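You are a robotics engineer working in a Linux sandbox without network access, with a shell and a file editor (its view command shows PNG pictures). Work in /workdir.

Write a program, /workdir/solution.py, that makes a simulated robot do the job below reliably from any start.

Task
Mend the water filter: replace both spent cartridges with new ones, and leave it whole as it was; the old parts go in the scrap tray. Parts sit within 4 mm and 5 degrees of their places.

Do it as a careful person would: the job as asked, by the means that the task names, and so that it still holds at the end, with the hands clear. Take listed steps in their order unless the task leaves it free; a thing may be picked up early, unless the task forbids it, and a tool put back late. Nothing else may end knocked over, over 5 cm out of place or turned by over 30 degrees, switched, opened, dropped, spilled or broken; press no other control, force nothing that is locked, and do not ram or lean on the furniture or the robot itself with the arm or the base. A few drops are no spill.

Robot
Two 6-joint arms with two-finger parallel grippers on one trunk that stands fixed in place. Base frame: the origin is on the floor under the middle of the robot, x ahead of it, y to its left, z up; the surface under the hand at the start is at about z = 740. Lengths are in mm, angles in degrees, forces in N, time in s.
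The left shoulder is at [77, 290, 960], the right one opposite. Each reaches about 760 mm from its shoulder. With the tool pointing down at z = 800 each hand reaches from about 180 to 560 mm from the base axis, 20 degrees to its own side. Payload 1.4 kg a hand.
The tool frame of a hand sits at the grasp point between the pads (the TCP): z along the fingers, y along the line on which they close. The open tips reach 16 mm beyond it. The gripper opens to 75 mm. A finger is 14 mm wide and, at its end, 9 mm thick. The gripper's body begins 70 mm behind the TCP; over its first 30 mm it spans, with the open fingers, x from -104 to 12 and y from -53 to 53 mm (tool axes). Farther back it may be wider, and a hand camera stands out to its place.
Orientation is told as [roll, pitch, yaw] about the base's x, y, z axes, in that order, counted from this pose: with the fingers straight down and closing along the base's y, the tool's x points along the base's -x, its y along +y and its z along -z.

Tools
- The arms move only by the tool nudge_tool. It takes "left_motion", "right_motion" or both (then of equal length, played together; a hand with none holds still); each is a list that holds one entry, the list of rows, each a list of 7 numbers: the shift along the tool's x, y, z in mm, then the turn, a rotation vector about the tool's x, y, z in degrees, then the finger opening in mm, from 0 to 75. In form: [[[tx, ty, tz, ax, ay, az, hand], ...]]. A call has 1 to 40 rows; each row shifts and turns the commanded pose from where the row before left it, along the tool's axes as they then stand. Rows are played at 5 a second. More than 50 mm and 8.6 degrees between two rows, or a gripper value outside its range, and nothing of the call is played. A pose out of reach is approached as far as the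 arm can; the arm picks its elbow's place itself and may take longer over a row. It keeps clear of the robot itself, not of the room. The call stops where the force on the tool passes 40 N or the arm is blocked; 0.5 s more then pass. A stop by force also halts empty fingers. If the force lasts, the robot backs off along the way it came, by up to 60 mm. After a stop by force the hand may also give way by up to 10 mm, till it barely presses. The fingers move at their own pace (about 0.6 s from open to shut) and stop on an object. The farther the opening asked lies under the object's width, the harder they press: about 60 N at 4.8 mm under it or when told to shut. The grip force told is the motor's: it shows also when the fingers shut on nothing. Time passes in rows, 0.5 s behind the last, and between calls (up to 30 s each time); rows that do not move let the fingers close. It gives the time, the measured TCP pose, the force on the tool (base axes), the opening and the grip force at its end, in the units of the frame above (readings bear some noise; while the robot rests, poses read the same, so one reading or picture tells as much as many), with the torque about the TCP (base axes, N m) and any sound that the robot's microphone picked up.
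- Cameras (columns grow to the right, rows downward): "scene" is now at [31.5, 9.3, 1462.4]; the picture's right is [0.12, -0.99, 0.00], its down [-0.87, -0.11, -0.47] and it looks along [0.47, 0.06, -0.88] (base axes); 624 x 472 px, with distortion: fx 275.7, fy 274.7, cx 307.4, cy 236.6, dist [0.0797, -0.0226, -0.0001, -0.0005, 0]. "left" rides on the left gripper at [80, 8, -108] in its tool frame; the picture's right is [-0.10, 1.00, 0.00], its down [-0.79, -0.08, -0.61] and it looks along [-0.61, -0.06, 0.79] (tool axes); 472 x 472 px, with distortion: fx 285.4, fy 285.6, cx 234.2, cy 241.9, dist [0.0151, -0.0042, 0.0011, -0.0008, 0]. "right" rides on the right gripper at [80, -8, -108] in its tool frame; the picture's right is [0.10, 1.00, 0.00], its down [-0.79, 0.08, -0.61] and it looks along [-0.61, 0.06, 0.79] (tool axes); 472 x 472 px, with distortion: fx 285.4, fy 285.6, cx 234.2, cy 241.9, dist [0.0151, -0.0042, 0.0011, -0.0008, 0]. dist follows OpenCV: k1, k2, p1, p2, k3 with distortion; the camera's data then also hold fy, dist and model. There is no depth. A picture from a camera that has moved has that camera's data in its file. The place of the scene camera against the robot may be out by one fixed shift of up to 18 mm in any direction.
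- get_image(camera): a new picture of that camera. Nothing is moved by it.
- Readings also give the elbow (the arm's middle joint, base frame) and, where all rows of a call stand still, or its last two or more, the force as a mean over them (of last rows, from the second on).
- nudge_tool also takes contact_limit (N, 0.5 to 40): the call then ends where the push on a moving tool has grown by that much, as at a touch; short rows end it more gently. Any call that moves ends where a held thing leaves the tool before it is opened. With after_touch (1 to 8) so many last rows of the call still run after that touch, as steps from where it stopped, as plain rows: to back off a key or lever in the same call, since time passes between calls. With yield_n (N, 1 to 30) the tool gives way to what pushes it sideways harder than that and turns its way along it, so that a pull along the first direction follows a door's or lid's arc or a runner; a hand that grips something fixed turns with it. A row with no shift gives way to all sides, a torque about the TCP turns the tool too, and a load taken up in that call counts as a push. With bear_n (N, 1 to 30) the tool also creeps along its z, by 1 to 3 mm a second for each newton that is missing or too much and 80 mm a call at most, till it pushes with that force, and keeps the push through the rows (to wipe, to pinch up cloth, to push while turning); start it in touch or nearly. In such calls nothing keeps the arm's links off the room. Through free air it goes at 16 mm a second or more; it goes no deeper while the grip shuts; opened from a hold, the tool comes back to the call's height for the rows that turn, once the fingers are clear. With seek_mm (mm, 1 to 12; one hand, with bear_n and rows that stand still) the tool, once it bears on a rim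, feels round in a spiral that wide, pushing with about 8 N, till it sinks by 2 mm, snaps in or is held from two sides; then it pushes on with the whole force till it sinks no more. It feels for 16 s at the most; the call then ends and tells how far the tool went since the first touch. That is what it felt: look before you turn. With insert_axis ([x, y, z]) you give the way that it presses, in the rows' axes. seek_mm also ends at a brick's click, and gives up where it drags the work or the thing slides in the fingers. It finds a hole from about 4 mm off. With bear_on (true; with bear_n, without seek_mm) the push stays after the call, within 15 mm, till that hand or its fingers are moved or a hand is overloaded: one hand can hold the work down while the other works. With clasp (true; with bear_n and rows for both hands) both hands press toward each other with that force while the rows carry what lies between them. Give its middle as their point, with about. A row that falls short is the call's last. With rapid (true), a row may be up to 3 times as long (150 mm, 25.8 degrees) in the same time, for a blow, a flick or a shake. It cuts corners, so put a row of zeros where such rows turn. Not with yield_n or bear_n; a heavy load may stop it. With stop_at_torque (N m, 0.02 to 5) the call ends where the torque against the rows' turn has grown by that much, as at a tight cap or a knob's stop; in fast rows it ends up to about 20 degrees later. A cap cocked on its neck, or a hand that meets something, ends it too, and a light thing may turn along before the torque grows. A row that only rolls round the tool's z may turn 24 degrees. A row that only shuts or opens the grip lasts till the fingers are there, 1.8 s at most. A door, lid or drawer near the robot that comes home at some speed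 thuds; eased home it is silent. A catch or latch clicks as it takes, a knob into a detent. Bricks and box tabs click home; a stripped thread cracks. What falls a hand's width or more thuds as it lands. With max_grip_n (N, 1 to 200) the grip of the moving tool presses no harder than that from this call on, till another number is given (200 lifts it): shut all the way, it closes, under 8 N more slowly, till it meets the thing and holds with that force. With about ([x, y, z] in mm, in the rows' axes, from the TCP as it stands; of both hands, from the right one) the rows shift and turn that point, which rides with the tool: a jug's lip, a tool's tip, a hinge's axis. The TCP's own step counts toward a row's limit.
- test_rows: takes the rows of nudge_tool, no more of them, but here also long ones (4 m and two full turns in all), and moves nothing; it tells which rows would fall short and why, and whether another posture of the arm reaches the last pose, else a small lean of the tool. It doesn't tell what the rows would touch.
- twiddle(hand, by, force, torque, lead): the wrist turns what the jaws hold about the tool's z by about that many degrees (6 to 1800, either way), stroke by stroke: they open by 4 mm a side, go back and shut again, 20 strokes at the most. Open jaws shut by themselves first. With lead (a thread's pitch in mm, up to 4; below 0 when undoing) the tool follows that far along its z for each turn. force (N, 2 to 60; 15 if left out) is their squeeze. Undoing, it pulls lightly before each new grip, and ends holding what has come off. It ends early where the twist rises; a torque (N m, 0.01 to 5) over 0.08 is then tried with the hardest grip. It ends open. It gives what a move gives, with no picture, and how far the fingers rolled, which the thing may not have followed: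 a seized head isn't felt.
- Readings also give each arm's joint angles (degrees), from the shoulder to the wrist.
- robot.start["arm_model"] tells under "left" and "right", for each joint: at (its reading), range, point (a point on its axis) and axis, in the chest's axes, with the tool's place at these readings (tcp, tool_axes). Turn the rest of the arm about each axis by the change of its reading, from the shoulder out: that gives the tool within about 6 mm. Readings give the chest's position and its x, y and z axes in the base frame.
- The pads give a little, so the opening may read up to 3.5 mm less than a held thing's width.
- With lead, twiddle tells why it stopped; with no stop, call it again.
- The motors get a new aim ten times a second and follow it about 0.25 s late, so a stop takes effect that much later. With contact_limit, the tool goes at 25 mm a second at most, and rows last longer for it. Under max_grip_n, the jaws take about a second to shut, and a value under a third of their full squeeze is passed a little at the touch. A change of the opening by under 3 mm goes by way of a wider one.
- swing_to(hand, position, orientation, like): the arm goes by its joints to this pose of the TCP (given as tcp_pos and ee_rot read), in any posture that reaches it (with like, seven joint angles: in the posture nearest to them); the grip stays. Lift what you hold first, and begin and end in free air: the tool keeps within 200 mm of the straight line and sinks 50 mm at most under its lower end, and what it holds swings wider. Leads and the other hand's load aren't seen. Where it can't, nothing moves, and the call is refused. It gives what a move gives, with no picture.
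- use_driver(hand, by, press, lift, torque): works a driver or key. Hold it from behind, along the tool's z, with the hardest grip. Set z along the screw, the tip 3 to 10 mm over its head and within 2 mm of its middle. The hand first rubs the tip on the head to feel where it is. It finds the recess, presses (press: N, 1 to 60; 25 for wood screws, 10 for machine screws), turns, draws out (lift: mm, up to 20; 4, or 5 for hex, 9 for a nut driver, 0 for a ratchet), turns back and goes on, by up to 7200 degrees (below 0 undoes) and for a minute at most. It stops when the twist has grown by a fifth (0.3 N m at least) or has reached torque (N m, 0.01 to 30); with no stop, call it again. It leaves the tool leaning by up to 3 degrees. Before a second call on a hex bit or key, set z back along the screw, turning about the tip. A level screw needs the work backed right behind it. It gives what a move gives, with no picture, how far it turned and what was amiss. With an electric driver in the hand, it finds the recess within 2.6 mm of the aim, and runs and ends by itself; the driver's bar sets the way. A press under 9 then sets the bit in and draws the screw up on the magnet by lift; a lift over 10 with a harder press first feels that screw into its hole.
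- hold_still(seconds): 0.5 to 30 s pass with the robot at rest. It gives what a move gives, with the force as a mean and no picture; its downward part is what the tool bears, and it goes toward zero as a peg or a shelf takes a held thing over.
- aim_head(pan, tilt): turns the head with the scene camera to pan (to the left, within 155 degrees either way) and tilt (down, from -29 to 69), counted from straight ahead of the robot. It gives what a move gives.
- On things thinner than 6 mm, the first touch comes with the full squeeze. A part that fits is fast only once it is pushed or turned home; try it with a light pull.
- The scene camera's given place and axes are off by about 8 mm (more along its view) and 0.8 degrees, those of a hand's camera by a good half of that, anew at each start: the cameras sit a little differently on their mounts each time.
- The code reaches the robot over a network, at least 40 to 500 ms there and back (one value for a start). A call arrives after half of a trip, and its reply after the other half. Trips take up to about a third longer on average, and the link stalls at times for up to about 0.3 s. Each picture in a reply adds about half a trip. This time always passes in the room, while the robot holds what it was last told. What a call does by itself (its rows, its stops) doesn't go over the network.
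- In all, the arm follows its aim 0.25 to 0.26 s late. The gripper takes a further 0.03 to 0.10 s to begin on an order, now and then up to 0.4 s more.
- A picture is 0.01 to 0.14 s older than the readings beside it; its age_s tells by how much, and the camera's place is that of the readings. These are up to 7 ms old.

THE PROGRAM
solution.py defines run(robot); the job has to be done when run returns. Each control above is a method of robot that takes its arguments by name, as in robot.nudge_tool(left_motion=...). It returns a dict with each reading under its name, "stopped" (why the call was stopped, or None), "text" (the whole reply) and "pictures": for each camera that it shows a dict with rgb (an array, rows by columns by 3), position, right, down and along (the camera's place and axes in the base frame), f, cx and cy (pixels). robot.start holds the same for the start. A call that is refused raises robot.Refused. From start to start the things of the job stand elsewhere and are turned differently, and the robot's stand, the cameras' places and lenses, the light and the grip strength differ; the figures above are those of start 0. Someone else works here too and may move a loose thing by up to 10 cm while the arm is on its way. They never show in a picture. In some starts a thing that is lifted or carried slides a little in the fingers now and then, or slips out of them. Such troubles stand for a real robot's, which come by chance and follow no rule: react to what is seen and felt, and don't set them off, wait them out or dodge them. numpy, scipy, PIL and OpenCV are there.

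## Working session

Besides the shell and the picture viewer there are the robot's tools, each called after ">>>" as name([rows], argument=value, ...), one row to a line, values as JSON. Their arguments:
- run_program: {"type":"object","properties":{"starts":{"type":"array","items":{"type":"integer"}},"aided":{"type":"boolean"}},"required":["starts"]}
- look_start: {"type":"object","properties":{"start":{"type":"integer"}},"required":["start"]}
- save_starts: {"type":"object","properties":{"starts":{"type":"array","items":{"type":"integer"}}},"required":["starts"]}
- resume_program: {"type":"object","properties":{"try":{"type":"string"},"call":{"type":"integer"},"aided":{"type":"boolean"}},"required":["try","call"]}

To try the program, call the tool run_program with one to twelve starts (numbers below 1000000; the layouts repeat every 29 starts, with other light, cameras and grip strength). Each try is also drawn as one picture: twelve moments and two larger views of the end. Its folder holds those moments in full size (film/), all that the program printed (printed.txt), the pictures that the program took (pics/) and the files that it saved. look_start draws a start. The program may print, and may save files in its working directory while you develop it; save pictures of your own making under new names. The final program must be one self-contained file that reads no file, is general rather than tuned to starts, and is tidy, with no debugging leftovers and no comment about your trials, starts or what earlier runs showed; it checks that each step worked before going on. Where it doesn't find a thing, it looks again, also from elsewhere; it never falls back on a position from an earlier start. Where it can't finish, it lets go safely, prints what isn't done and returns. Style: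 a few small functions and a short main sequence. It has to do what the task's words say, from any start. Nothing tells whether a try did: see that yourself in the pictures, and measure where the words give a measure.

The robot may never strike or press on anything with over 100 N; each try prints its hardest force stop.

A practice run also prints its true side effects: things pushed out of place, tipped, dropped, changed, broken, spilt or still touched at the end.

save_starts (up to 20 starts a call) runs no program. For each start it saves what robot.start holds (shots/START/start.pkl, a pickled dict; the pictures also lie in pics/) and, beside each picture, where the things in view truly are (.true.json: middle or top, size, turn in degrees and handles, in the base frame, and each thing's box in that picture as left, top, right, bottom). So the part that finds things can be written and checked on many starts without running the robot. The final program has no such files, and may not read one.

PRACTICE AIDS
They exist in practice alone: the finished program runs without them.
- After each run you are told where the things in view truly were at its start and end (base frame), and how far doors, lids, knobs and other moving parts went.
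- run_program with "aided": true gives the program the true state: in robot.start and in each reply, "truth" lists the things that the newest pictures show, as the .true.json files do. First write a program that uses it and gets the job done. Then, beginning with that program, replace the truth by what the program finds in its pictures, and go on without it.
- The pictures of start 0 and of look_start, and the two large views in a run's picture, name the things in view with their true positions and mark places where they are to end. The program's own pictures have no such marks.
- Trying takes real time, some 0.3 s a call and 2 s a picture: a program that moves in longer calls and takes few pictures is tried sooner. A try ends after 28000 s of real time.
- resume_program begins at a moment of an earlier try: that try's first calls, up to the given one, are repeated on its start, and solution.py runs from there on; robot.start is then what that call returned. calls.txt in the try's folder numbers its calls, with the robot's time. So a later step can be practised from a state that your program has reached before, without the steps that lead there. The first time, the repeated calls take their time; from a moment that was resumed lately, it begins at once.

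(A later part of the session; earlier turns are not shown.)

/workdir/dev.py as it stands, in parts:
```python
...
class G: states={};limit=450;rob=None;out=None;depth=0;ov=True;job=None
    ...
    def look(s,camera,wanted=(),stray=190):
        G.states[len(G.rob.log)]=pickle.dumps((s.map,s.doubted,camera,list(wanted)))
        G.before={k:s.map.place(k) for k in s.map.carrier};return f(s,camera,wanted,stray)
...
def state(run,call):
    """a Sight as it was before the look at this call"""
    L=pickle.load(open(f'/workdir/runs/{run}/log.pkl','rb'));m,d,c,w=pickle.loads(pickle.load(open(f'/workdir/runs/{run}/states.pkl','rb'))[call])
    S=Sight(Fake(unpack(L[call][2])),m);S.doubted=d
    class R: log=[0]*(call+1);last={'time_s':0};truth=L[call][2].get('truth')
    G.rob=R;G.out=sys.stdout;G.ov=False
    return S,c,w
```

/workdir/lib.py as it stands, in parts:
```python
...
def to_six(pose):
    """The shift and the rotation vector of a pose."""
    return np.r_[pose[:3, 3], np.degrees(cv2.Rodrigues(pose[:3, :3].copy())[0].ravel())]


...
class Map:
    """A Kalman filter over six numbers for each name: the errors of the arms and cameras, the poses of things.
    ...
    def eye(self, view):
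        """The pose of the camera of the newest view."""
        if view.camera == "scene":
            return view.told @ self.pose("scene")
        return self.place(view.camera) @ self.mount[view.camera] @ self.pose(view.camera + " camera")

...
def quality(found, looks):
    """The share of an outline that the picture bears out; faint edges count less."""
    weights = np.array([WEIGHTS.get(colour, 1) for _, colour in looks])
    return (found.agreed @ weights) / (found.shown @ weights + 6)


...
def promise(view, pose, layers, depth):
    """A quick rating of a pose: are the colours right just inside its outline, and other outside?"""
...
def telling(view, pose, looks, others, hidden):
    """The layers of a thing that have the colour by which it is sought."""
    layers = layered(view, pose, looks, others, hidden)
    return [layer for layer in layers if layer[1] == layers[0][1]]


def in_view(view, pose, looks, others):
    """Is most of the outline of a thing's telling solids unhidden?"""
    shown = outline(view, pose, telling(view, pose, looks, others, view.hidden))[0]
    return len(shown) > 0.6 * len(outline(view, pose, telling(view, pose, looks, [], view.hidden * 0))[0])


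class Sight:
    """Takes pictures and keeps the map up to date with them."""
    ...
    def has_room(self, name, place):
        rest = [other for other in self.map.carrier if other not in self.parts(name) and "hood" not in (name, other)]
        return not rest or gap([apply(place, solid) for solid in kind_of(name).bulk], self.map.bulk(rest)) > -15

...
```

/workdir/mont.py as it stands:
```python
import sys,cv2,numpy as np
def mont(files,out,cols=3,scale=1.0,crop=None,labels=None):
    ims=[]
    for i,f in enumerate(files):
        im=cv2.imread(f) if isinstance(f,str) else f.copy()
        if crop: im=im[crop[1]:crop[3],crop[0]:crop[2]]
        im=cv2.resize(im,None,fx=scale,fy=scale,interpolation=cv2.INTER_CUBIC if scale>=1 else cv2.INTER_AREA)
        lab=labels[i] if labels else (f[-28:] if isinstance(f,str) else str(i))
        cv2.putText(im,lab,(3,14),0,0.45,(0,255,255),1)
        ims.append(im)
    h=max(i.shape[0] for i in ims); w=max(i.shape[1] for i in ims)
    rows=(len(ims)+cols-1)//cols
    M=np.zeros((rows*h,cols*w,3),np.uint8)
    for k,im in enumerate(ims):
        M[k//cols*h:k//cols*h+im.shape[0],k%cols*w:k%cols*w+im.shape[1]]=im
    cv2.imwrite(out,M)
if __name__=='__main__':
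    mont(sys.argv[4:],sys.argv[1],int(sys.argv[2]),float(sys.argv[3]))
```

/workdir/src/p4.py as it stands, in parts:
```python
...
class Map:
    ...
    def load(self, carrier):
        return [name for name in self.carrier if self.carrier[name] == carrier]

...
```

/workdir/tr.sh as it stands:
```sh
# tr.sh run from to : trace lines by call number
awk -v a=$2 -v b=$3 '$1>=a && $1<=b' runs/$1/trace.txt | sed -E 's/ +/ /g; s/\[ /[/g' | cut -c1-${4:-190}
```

```bash
cd /workdir; sh tr.sh 019_start7 203 212 260| grep -v "=settle"; sh tr.sh 019_start8 237 239 260| grep -v "=settle"; sh tr.sh 019_start23 300 301 260| grep -v "=settle";  sh tr.sh 019_start1 0 28 200| grep -v "=settle\|=move"; sh tr.sh 019_start22 64 72 200| grep -v "=settle\|=move";  sh tr.sh 019_start22 110 115 200| grep -v "=settle\|=move"; sh tr.sh 019_start18 62 69 200| grep -v "=settle\|=move"
```

```text
204 448 =jaws 0 F[0 -1 0] w59.2
205 450 =move (473,-559,904 t50 h-29) r miss [2. -1. 4.8] [0. -0.9 -0. ] F[-1 0 -2] w59.2
206 452 =move (473,-559,934 t50 h-29) r miss [0.1 -0.9 2.8] [0.1 -0.7 0.1] F[0 0 -2] w59.2
207 452 =look right hod[in hand [-0.1 -5.2 138.8] l1] ERR hood(6,-5,0|1)
208 460 =travel (409,35,1043 t50 h-7) r miss [-0.8 2.6 -0.1] [-0.4 0.1 0.1] F[-2 -3 -4] w59.2
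209 465 !! None None 
209 465 TROUBLE the left arm was stopped
209 465 recover 
210 466 =jaws 0 F[-1 -2 -4] w59.2
210 466 put_on_hood 
211 466 =look right hod[in hand [-0. -5.2 138.8] l0] let ERR 
212 472 =travel (250,420,1040 t10 h30) l miss [-0.3 -1.6 -6. ] [0.6 0.6 -0.3] F[-1 -1 -2] w55.7
237 499 =look right hod[in hand [-0. -5.5 138.9] l2] ERR hood(10,-4,1|1)
238 532 =travel (436,118,1044 t60 h-5) r miss [0.3 5.1 -12.4] [0.4 0.8 -1. ] F[5 10 1] w59.0
239 535 !! None None 
239 535 TROUBLE the left arm was stopped
239 535 recover 
300 643 =travel (422,81,1044 t50 h-1) r miss [1.3 -3.5 -1. ] [0.7 -0.1 0.2] F[-1 -2 -4] w59.1
301 647 !! None None 
301 647 TROUBLE the left arm was stopped
301 647 recover 
 0 0 survey 
 1 0 =check_camera left True [0.8 -5.7 1.2 0. 0.2 0.2]
 2 0 =check_camera right True [2.7 3.2 2.6 -0.3 0.1 0.3]
 3 6 =travel (250,420,1040 t10 h30) l miss [-3.5 -0.9 -1.5] [-0.5 0.5 0.1] F[-3 -3 -4] w75.0
 4 11 =travel (250,-420,1040 t10 h-30) r miss [0.5 -1.1 0.7] [0.6 -0.2 -0. ] F[1 1 1] w75.0
 5 11 =look scene tryNEW(475,-206,740 l0) firNEW(485,32,740 l0) letNEW(705,15,740 l0) horNEW(515,237,740 l0) fr1NEW(413,276,840 l0) ERR 
 6 26 =travel (446,92,954 t25 h-57) l miss [-3.9 -2.6 -1.2] [0.1 0.4 -0.1] F[-1 0 0] w75.0
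 7 26 =look left try(5,-31,-0|0) fir(18,11,0|0) ERR tray(-11,-45,-0|-1)
 8 37 =travel (431,49,954 t25 h-5) l miss [-1.5 1. 0.1] [0.2 0.4 0.1] F[-3 3 -2] w75.0
 9 37 =look left fir(-0,2,0|0) hor(12,45,-0|0) DOUBT {'leaflet'} ERR holder(6,0,-0|-1)
 10 43 =travel (250,420,1040 t10 h30) l miss [-0. -1.1 0.3] [0.1 -0.1 0. ] F[-1 -2 -1] w75.0
 11 48 =travel (433,29,954 t25 h13) r miss [-1.2 0.8 2.3] [-0.4 0.2 -0.3] F[3 2 1] w75.0
 12 48 =look right DOUBT {'holder', 'filter', 'leaflet'} ERR 
 13 55 =travel (470,-19,954 t25 h63) r miss [-0.4 0.4 0.7] [0.4 -0. 0.2] F[-2 0 -1] w75.0
 14 55 =look right DOUBT {'holder', 'filter', 'leaflet'} ERR 
 15 67 =travel (250,-420,1040 t10 h-30) r miss [-0.6 2.5 0.9] [-0.2 -0. -0.4] F[0 2 0] w75.0
 16 67 =look right DOUBT {'holder', 'filter', 'leaflet'} ERR 
 17 73 =travel (583,-72,909 t40 h24) r miss [-2.9 -0.8 0.7] [-0.2 0.3 0.8] F[-4 -2 0] w75.0
 18 73 =look right fr2NEW(643,195,763 l93) DOUBT {'holder', 'filter', 'leaflet'} ERR fresh2(36,73,4|3)
 19 82 =travel (250,-420,1040 t10 h-30) r miss [-1.5 -1.5 0.3] [0.6 0. -1.1] F[0 1 0] w75.0
 20 82 =look scene try fir(-10,-42,-0|0) let(-1,-2,-0|0) fr1 DOUBT {'holder'} ERR spent2(16,71,-1|0) fresh1(5,0,-0|0)
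 20 82 take_off_hood 
 20 82 pick hood
 20 82 grasp right hood (487,4,909 t50 h-14) grip (-0,-5,139 t50 h90)
 21 88 =jaws 75 F[1 1 2] w75.0
 22 93 =travel (428,19,961 t50 h-14) r miss [-3.2 1.6 -1.5] [-0.4 0.6 -0.5] F[-1 -2 0] w75.0
 24 95 =look right DOUBT {'holder', 'filter', 'fresh 2'} ERR 
 24 95 TROUBLE filter is not where it was
 24 95 recover 
 24 95 take_off_hood 
 24 95 pick hood
 24 95 grasp right hood (487,4,909 t50 h-14) grip (-0,-5,139 t50 h90)
 25 103 =jaws 75 F[-1 -1 0] w75.0
 26 104 =travel (428,19,961 t50 h-14) r miss [-2.1 0.7 -0.9] [-0.1 0.4 -0.4] F[0 0 0] w75.0
 28 106 =look right DOUBT {'holder', 'filter', 'fresh 2'} ERR 
 28 106 TROUBLE filter is not where it was
 28 106 recover 
 28 106 take_off_hood 
 28 106 pick hood
 28 106 grasp right hood (487,4,909 t50 h-14) grip (-0,-5,139 t50 h90)
 69 162 =look right sp1(1,-0,-2|1)[in hand [-1.9 -0.3 -12.9] l50] let ERR 
 70 162 =look left sp1[in hand [-1.8 -0.3 -13. ] l49] ERR 
 70 162 TROUBLE tray is not where it was
 70 162 recover 
 71 168 =jaws 0 F[-1 0 -1] w42.6
 71 168 scrap spent 1
 72 172 =travel (250,-420,1040 t10 h-30) r miss [-0.2 1.6 2.4] [-0.3 -0.6 0.5] F[-1 1 -2] w42.6
110 265 =travel (368,-1,944 t40 h-44) l miss [-3.3 1.3 -0.4] [0.3 0.6 -0.2] F[0 0 0] w75.0
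113 268 =look right sp1(-1,1,1|0) sp2[in hand [-1.7 -0.1 -13.9] l49] ERR spent2(-0,-3,-1|-3)
114 268 =look left sp2(1,1,-0|1)[in hand [-1.8 -0.2 -13.9] l51] hod let ERR hood(3,-7,2|2)
114 268 TROUBLE tray is not where it was
114 268 recover 
115 273 =jaws 0 F[5 2 0] w42.7
115 273 scrap spent 2
 62 170 =look right sp1[in hand [-2.6 0.1 -14.3] l0] fr2 ERR 
 63 183 =travel (336,-277,863 t35 h88) r miss [0. -1. -3.5] [0.4 -0.6 -0.3] F[0 0 -2] w42.9
 64 189 =travel (258,-105,990 t40 h-64) l miss [0.9 0.2 4.5] [-0.2 -0.4 -0.7] F[1 -1 2] w75.1
 66 191 =look right sp1[in hand [-2.9 0.1 -14.1] l50] ERR spent1(-2,4,3|-0)
 67 191 =look left try(30,28,0|0) sp1[in hand [-3.5 -0.3 -14.6] l51] let(-2,1,0|0) ERR leaflet(8,-6,-0|-0)
 67 191 TROUBLE tray is not where it was
 67 191 recover 
 68 197 =jaws 0 F[-1 1 -1] w42.9
 68 197 scrap spent 1
 69 197 =look right try(1,2,0|0) sp1(2,-2,-3|1)[in hand [-3.8 -0.3 -14.2] l50] let(-0,3,0|0) ERR leaflet(8,-5,-0|-0)
```

```bash
cd /workdir && python3 - <<'E'
import pickle
for r,k in (('7',209),('8',239),('23',301)):
    L=pickle.load(open(f'runs/019_start{r}/log.pkl','rb'));t=L[k][2]['text'];print(t[t.index('head pan'):][:600].replace('\n',' | '));print(L[k][2]['left_joint angles'],L[k][2]['right_joint angles'],L[k][2]['left_tcp_pos'],L[k][2]['left_elbow'],L[k][2]['right_elbow'])
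E
python3 mont.py v/a.png 4 0.75 runs/019_start1/ov/{005,007,009,012,020,024}.jpg runs/019_start22/ov/{069,070}.jpg runs/019_start18/ov/{066,067}.jpg runs/019_start22/ov/{113,114}.jpg; grep -n "try[N(]" runs/019_start18/trace.txt runs/019_start22/trace.txt | sed -E 's/ +/ /g' | cut -c1-150 | head -12
```

```text
head pan, tilt: [10.0, 60.5]
[36.7, -63.4, 0.0, 136.7, 53.3, 94.7, 1.5] [53.1, 30.5, 0.0, 58.4, 62.8, 132.4, 48.4] [201.9, 209.8, 1027.7] [-110.6, 427.8, 1078.7] [150.0, -174.9, 1188.0]
head pan, tilt: [1.8, 57.6]
[23.0, -67.3, 0.0, 135.5, 57.2, 92.5, 3.6] [58.9, 51.2, 0.0, 29.6, 62.9, 143.3, 50.1] [201.7, 244.7, 1034.0] [-144.5, 385.7, 1062.7] [178.6, -106.6, 1126.4]
runs/019_start18/trace.txt:6: 5 12 =look scene tryNEW(367,-245,740 l0) firNEW(418,-29,740 l0) letNEW(610,-75,740 l0) fr1NEW(477,146,763 l73) fr2NEW(32
runs/019_start18/trace.txt:8: 7 29 =look left try(-82,-56,-0|0) fr2(-64,-12,37|51) DOUBT {'filter'} ERR tray(-82,-59,-0|87) fresh2(-50,-14,6|2)
runs/019_start18/trace.txt:72: 67 191 =look left try(30,28,0|0) sp1[in hand [ -3.5 -0.3 -14.6] l51] let(-2,1,0|0) ERR leaflet(8,-6,-0|-0)
runs/019_start18/trace.txt:77: 69 197 =look right try(1,2,0|0) sp1(2,-2,-3|1)[in hand [ -3.8 -0.3 -14.2] l50] let(-0,3,0|0) ERR leaflet(8,-5,-0|-0)
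runs/019_start18/trace.txt:95: 88 240 =look right try(1,-2,-0|0) sp1(-5,-12,-48|41) let ERR tray(2,-6,-0|-1) spent1(2,-6,1|1) leaflet(7,-5,-0|-1)
runs/019_start22/trace.txt:6: 5 10 =look scene tryNEW(484,-132,740 l0) firNEW(507,92,740 l0) letNEW(717,138,740 l0) horNEW(518,309,740 l0) fr1NEW(436,
runs/019_start22/trace.txt:8: 7 27 =look left try(-9,-6,0|0) fir(-8,-6,-0|0) let(-8,-7,0|0) ERR Traceback (most recent call last):
  File "<stdin>", line 3, in <module>
ValueError: substring not found
```

View /workdir/v/a.png

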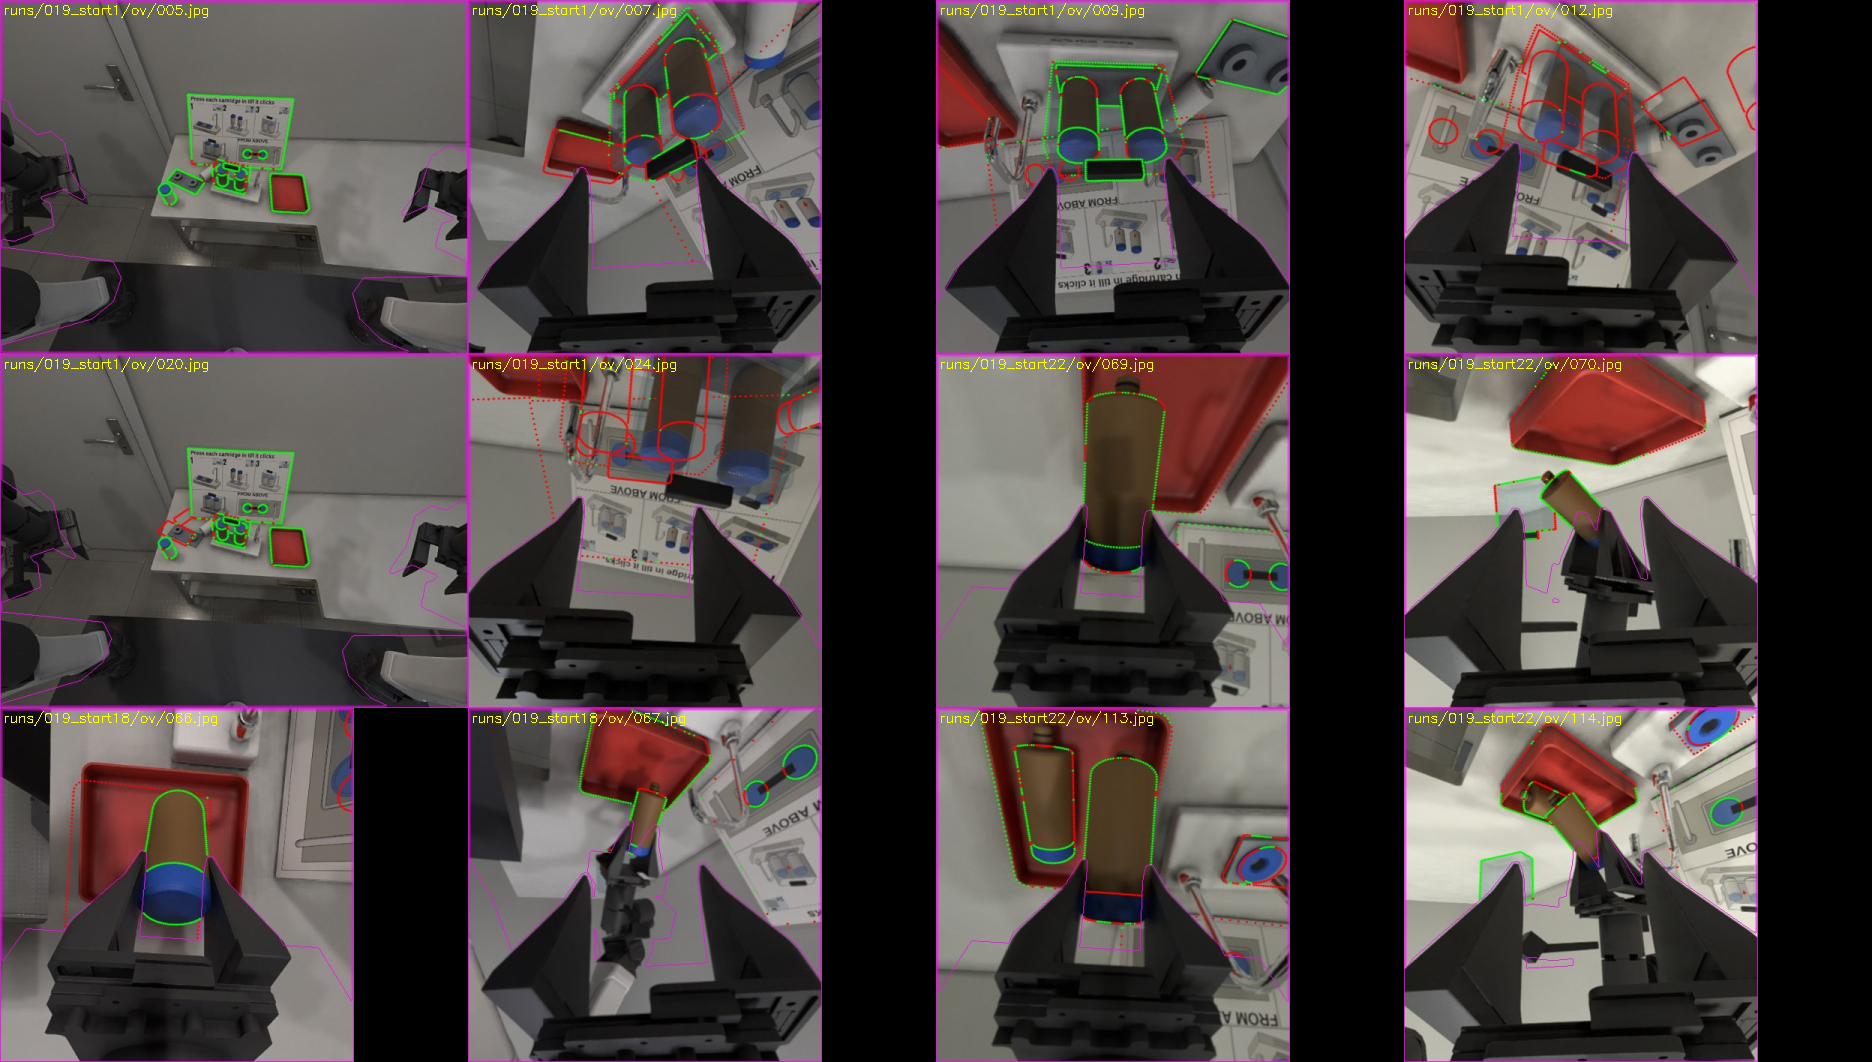

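```bash
cd /workdir && cat > r3.py <<'E'
from dev import *
import lib
def spy(run,call,names=None):
    S,c,w=state(run,call);print('==',run,call,c,w)
    of=lib.fit;ol=Map.learn;ofo=Sight.follow;os_=Sight.search;cur=[0,0]
    def fit(view,guess,looks,others,doubt,reach):
        f=of(view,guess,looks,others,doubt,reach)
        if cur[1]: cur[1].append((quality(f,looks),f,in_view(view,f.pose,looks,others),promise(view,f.pose,telling(view,f.pose,looks,others,view.hidden),2)))
        elif f.shown.sum(): print('  follow',cur[0],'reach %.1f q %.2f'%(reach,quality(f,looks)),f.agreed.astype(int),f.shown,'inview',in_view(view,f.pose,looks,others),'step',to_six(inv(guess)@f.pose))
        return f
    def learn(m,*a,**k):
        r=ol(m,*a,**k);print('    learn',r,'%.0f'%m.surprise);return r
    def follow(s,v,n): cur[:]=n,0;return ofo(s,v,n)
    def search(s,v,n):
        cur[:]=n,[(0,None,0,0)];r=os_(s,v,n);e=s.map.eye(v)
        print('  search',n,r,['q%.2f iv%d p%.2f r%d %s'%(q,iv,p,s.has_room(n,e@f.pose),(e@f.pose)[:3,3].round()) for q,f,iv,p in sorted(cur[1],key=lambda x:-x[0])[:3] if f]);return r
    lib.fit,Map.learn,Sight.follow,Sight.search=fit,learn,follow,search
    try: S.look(c,w)
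    finally: lib.fit,Map.learn,Sight.follow,Sight.search=of,ol,ofo,os_
    return S
if __name__=='__main__':
    for k in sys.argv[2:]: spy(sys.argv[1],int(k))
E
python3 r3.py 019_start1 7 12 | cut -c1-230; python3 r3.py 019_start22 69 70 114 | grep -v "follow spent\|learn" | cut -c1-230; python3 r3.py 019_start18 7 | cut -c1-230;  python3 - <<'E'
import pickle
for r,k in (('7',209),('8',239),('23',301)):
    L=pickle.load(open(f'/workdir/runs/019_start{r}/log.pkl','rb'));t=L[k][2]['text'];print([l for l in t.split('\n') if 'reach' in l or 'row' in l],L[k][2]['left_joint angles'],L[k][2]['right_tcp_pos'],len(L[k][1]['left_motion'][0]))
E
```

```text
== 019_start1 7 left ['filter', 'leaflet', 'holder', 'tray', 'fresh 1', 'fresh 2']
  follow tray reach 16.0 q 0.89 [76] [79] inview True step [ 39.5   1.7 -40.3  -0.9   6.3   0.1]
    learn True 36
  follow filter reach 10.3 q 0.07 [ 1  0  0  0  4  2  6 18 17] [ 36  62   0   1  62  70  59 131  75] inview True step [ 1.1 10.2  3.8  1.3 -1.2 -1.4]
  follow leaflet reach 9.2 q 0.09 [ 0  0 13] [23 26 38] inview True step [-10.9   4.9  10.8   0.7   0.1   1.6]
    learn False 99
    learn True 42
  search filter True ['q0.74 iv1 p0.84 r1 [503.  42. 740.]', 'q0.73 iv1 p0.84 r1 [503.  42. 740.]', 'q0.73 iv1 p0.84 r1 [503.  42. 740.]']
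  search fresh 2 False ['q0.71 iv1 p0.91 r0 [711. -74. 762.]', 'q0.69 iv1 p0.88 r0 [710. -74. 763.]', 'q0.68 iv1 p0.83 r0 [689. -57. 780.]']
  7    0  =look left try(5,-31,-0|0) fir(18,11,0|0) ERR tray(-11,-45,-0|-1)
== 019_start1 12 right ['filter', 'leaflet', 'holder', 'tray', 'fresh 1', 'fresh 2']
  follow filter reach 16.0 q 0.19 [ 9  2  0  0  0  0 40 30 48] [ 71  51   0   0  75  69  83 116 100] inview True step [-10.2  -6.8  11.6  -0.8   4.8  -1.5]
  follow leaflet reach 16.0 q 0.40 [35  0 19] [42 46 33] inview True step [-2.2 -9.5 29.2  1.9  6.8 -0.2]
  follow holder reach 16.0 q 0.23 [32] [128] inview True step [40.4 -9.  19.4  0.  -1.1 -0.6]
  follow fresh 1 reach 16.0 q 0.07 [0 3] [ 0 32] inview False step [-13.6   4.4   1.5   0.5   1.1   1. ]
  search filter False ['q0.34 iv1 p0.36 r1 [506.  72. 743.]', 'q0.33 iv1 p0.34 r1 [506.  72. 743.]', 'q0.26 iv1 p0.30 r1 [506.  72. 742.]']
  search leaflet False ['q0.56 iv1 p0.82 r1 [753.  22. 741.]', 'q0.54 iv1 p0.87 r1 [747.  27. 742.]', 'q0.53 iv1 p0.89 r1 [747.  27. 742.]']
  search holder False ['q0.54 iv1 p0.62 r1 [559. 309. 740.]', 'q0.54 iv1 p0.62 r1 [559. 309. 740.]', 'q0.20 iv1 p0.37 r1 [573. 304. 740.]']
  search fresh 2 False ['q0.79 iv0 p0.88 r0 [692.  -2. 796.]', 'q0.79 iv1 p0.88 r0 [694.  -1. 795.]', 'q0.79 iv0 p0.88 r0 [706.  -2. 788.]']
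 12    0  =look right  DOUBT {'leaflet', 'holder', 'filter'} ERR 
== 019_start22 69 right ['tray']
  follow tray reach 7.4 q 0.90 [57] [57] inview False step [-1.3  0.5 -0.3  0.2  0.2 -0.1]
  follow leaflet reach 5.8 q 0.79 [22 39 15] [27 43 21] inview True step [-0.1  1.7  2.9  0.2 -0.3 -1.4]
 69    0  =look right sp1(1,-0,-2|1)[in hand [ -1.9  -0.3 -12.9] l50] let ERR 
== 019_start22 70 left ['tray']
  follow tray reach 8.4 q 0.59 [74] [120] inview True step [-0.8  0.4  1.8 -0.3 -0.4 -0.5]
  follow hood reach 7.1 q 0.77 [16 61] [17 69] inview False step [ 5.   0.7  2.5 -0.4 -0.4  1.2]
  search tray False ['q0.32 iv0 p0.32 r0 [468. -79. 740.]', 'q0.15 iv0 p0.27 r0 [ 462. -110.  741.]', 'q0.11 iv0 p0.09 r0 [448. -73. 740.]']
 70    0  =look left sp1[in hand [ -1.8  -0.3 -13. ] l49] ERR 
== 019_start22 114 left ['tray']
  follow tray reach 6.7 q 0.59 [79] [128] inview True step [-0.3  0.5  0.1 -0.4  0.   0.1]
  follow filter reach 7.4 q 0.74 [54  0  7] [58  0 27] inview False step [ 0.1  0.3  0.  -0.8  0.   1.5]
  follow leaflet reach 5.9 q 0.79 [ 0 45  6] [ 0 50 10] inview False step [-3.4 -2.4  1.9  0.1  0.  -0. ]
  follow hood reach 5.0 q 0.70 [ 0 73] [ 0 74] inview False step [2.4 0.9 0.2 0.1 0.  0.3]
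  search tray False ['q0.59 iv1 p0.57 r1 [ 477. -139.  740.]', 'q0.59 iv1 p0.57 r1 [ 477. -138.  740.]', 'q0.58 iv1 p0.59 r1 [ 477. -138.  740.]']
114    0  =look left sp2(1,1,-0|1)[in hand [ -1.8  -0.2 -13.9] l51] hod let ERR hood(3,-7,2|2)
== 019_start18 7 left ['filter', 'leaflet', 'holder', 'tray', 'fresh 1', 'fresh 2']
  follow tray reach 16.0 q 0.16 [17] [100] inview True step [ 8.3 -9.4  7.6  2.3 -0.9 -3.9]
  follow filter reach 16.0 q 0.01 [0 0 0 0 2 0 0 9 0] [ 34  81   0   0  36  77  65 145  92] inview True step [-0.1 -9.7  6.2 -0.8 -1.9 -2.5]
  follow leaflet reach 16.0 q 0.43 [ 0 24 11] [26 29 15] inview True step [-19.4 -25.8  14.4  -1.   -2.8  -0.5]
  follow fresh 2 reach 16.0 q 0.11 [ 0 26] [66 93] inview True step [11.2  7.6 -0.1  2.9 -0.8 -0.3]
    learn False 322
    learn True 1
  search tray True ['q0.68 iv1 p0.70 r1 [ 293. -309.  739.]', 'q0.67 iv1 p0.70 r1 [ 293. -309.  739.]', 'q0.67 iv1 p0.70 r1 [ 293. -309.  739.]']
  search filter False ['q0.55 iv1 p0.50 r0 [381. -53. 742.]', 'q0.54 iv1 p0.50 r0 [381. -53. 742.]', 'q0.53 iv1 p0.50 r0 [381. -53. 742.]']
  search holder False ['q0.47 iv0 p0.81 r0 [ 487. -281.  740.]', 'q0.32 iv0 p0.66 r1 [ 483. -289.  740.]', 'q0.27 iv1 p0.35 r1 [ 449. -310.  740.]']
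    learn False 292
    learn True 21
  search fresh 2 True ['q0.90 iv1 p0.97 r1 [263. -26. 847.]', 'q0.58 iv1 p0.90 r1 [267. -17. 855.]', 'q0.53 iv1 p0.67 r1 [367.   7. 888.]']
  7    0  =look left try(-82,-56,-0|0) fr2(-64,-12,37|51) DOUBT {'filter'} ERR tray(-82,-59,-0|87) fresh2(-50,-14,6|2)
["left hand out of reach, approached as far as the arm can: row 16 (row 16: the arm would meet the robot's body; short by 8.0 mm and 3.0 degrees)"] [36.7, -63.4, 0.0, 136.7, 53.3, 94.7, 1.5] [416.0, 27.7, 1045.8] 20
["left hand out of reach, approached as far as the arm can: row 13 (row 13: the arm would meet the robot's body; short by 3.0 mm and 1.0 degrees)"] [23.0, -67.3, 0.0, 135.5, 57.2, 92.5, 3.6] [443.0, 115.7, 1045.7] 17
["left hand out of reach, approached as far as the arm can: row 13 (row 13: the arm would meet the robot's body; short by 6.0 mm and 2.0 degrees)"] [21.1, -64.9, 0.0, 135.3, 56.9, 86.2, -2.2] [432.1, 92.7, 1056.9] 17
```

```bash
cd /workdir && ls && wc -l src/*.py && cat build.sh
```

```text
__pycache__
b.sh
ba2.pkl
bench.py
build.sh
dev.py
dev_solution.py
e.py
ed.py
lay.py
lib.py
mont.py
off.py
old
pics
r1.py
r2.py
r3.py
runs
s1.py
s2.py
s3.py
shots
show_truth.py
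shp.py
sim.py
solution.py
src
start0
t1.py
t3.py
tr.sh
v
  135 src/p1.py
  116 src/p2.py
  153 src/p3.py
  138 src/p4.py
  187 src/p5.py
   92 src/p6.py
  113 src/p7.py
  277 src/p8.py
  168 src/p9.py
 1379 total
cat src/p[0-9]*.py > lib.py
```

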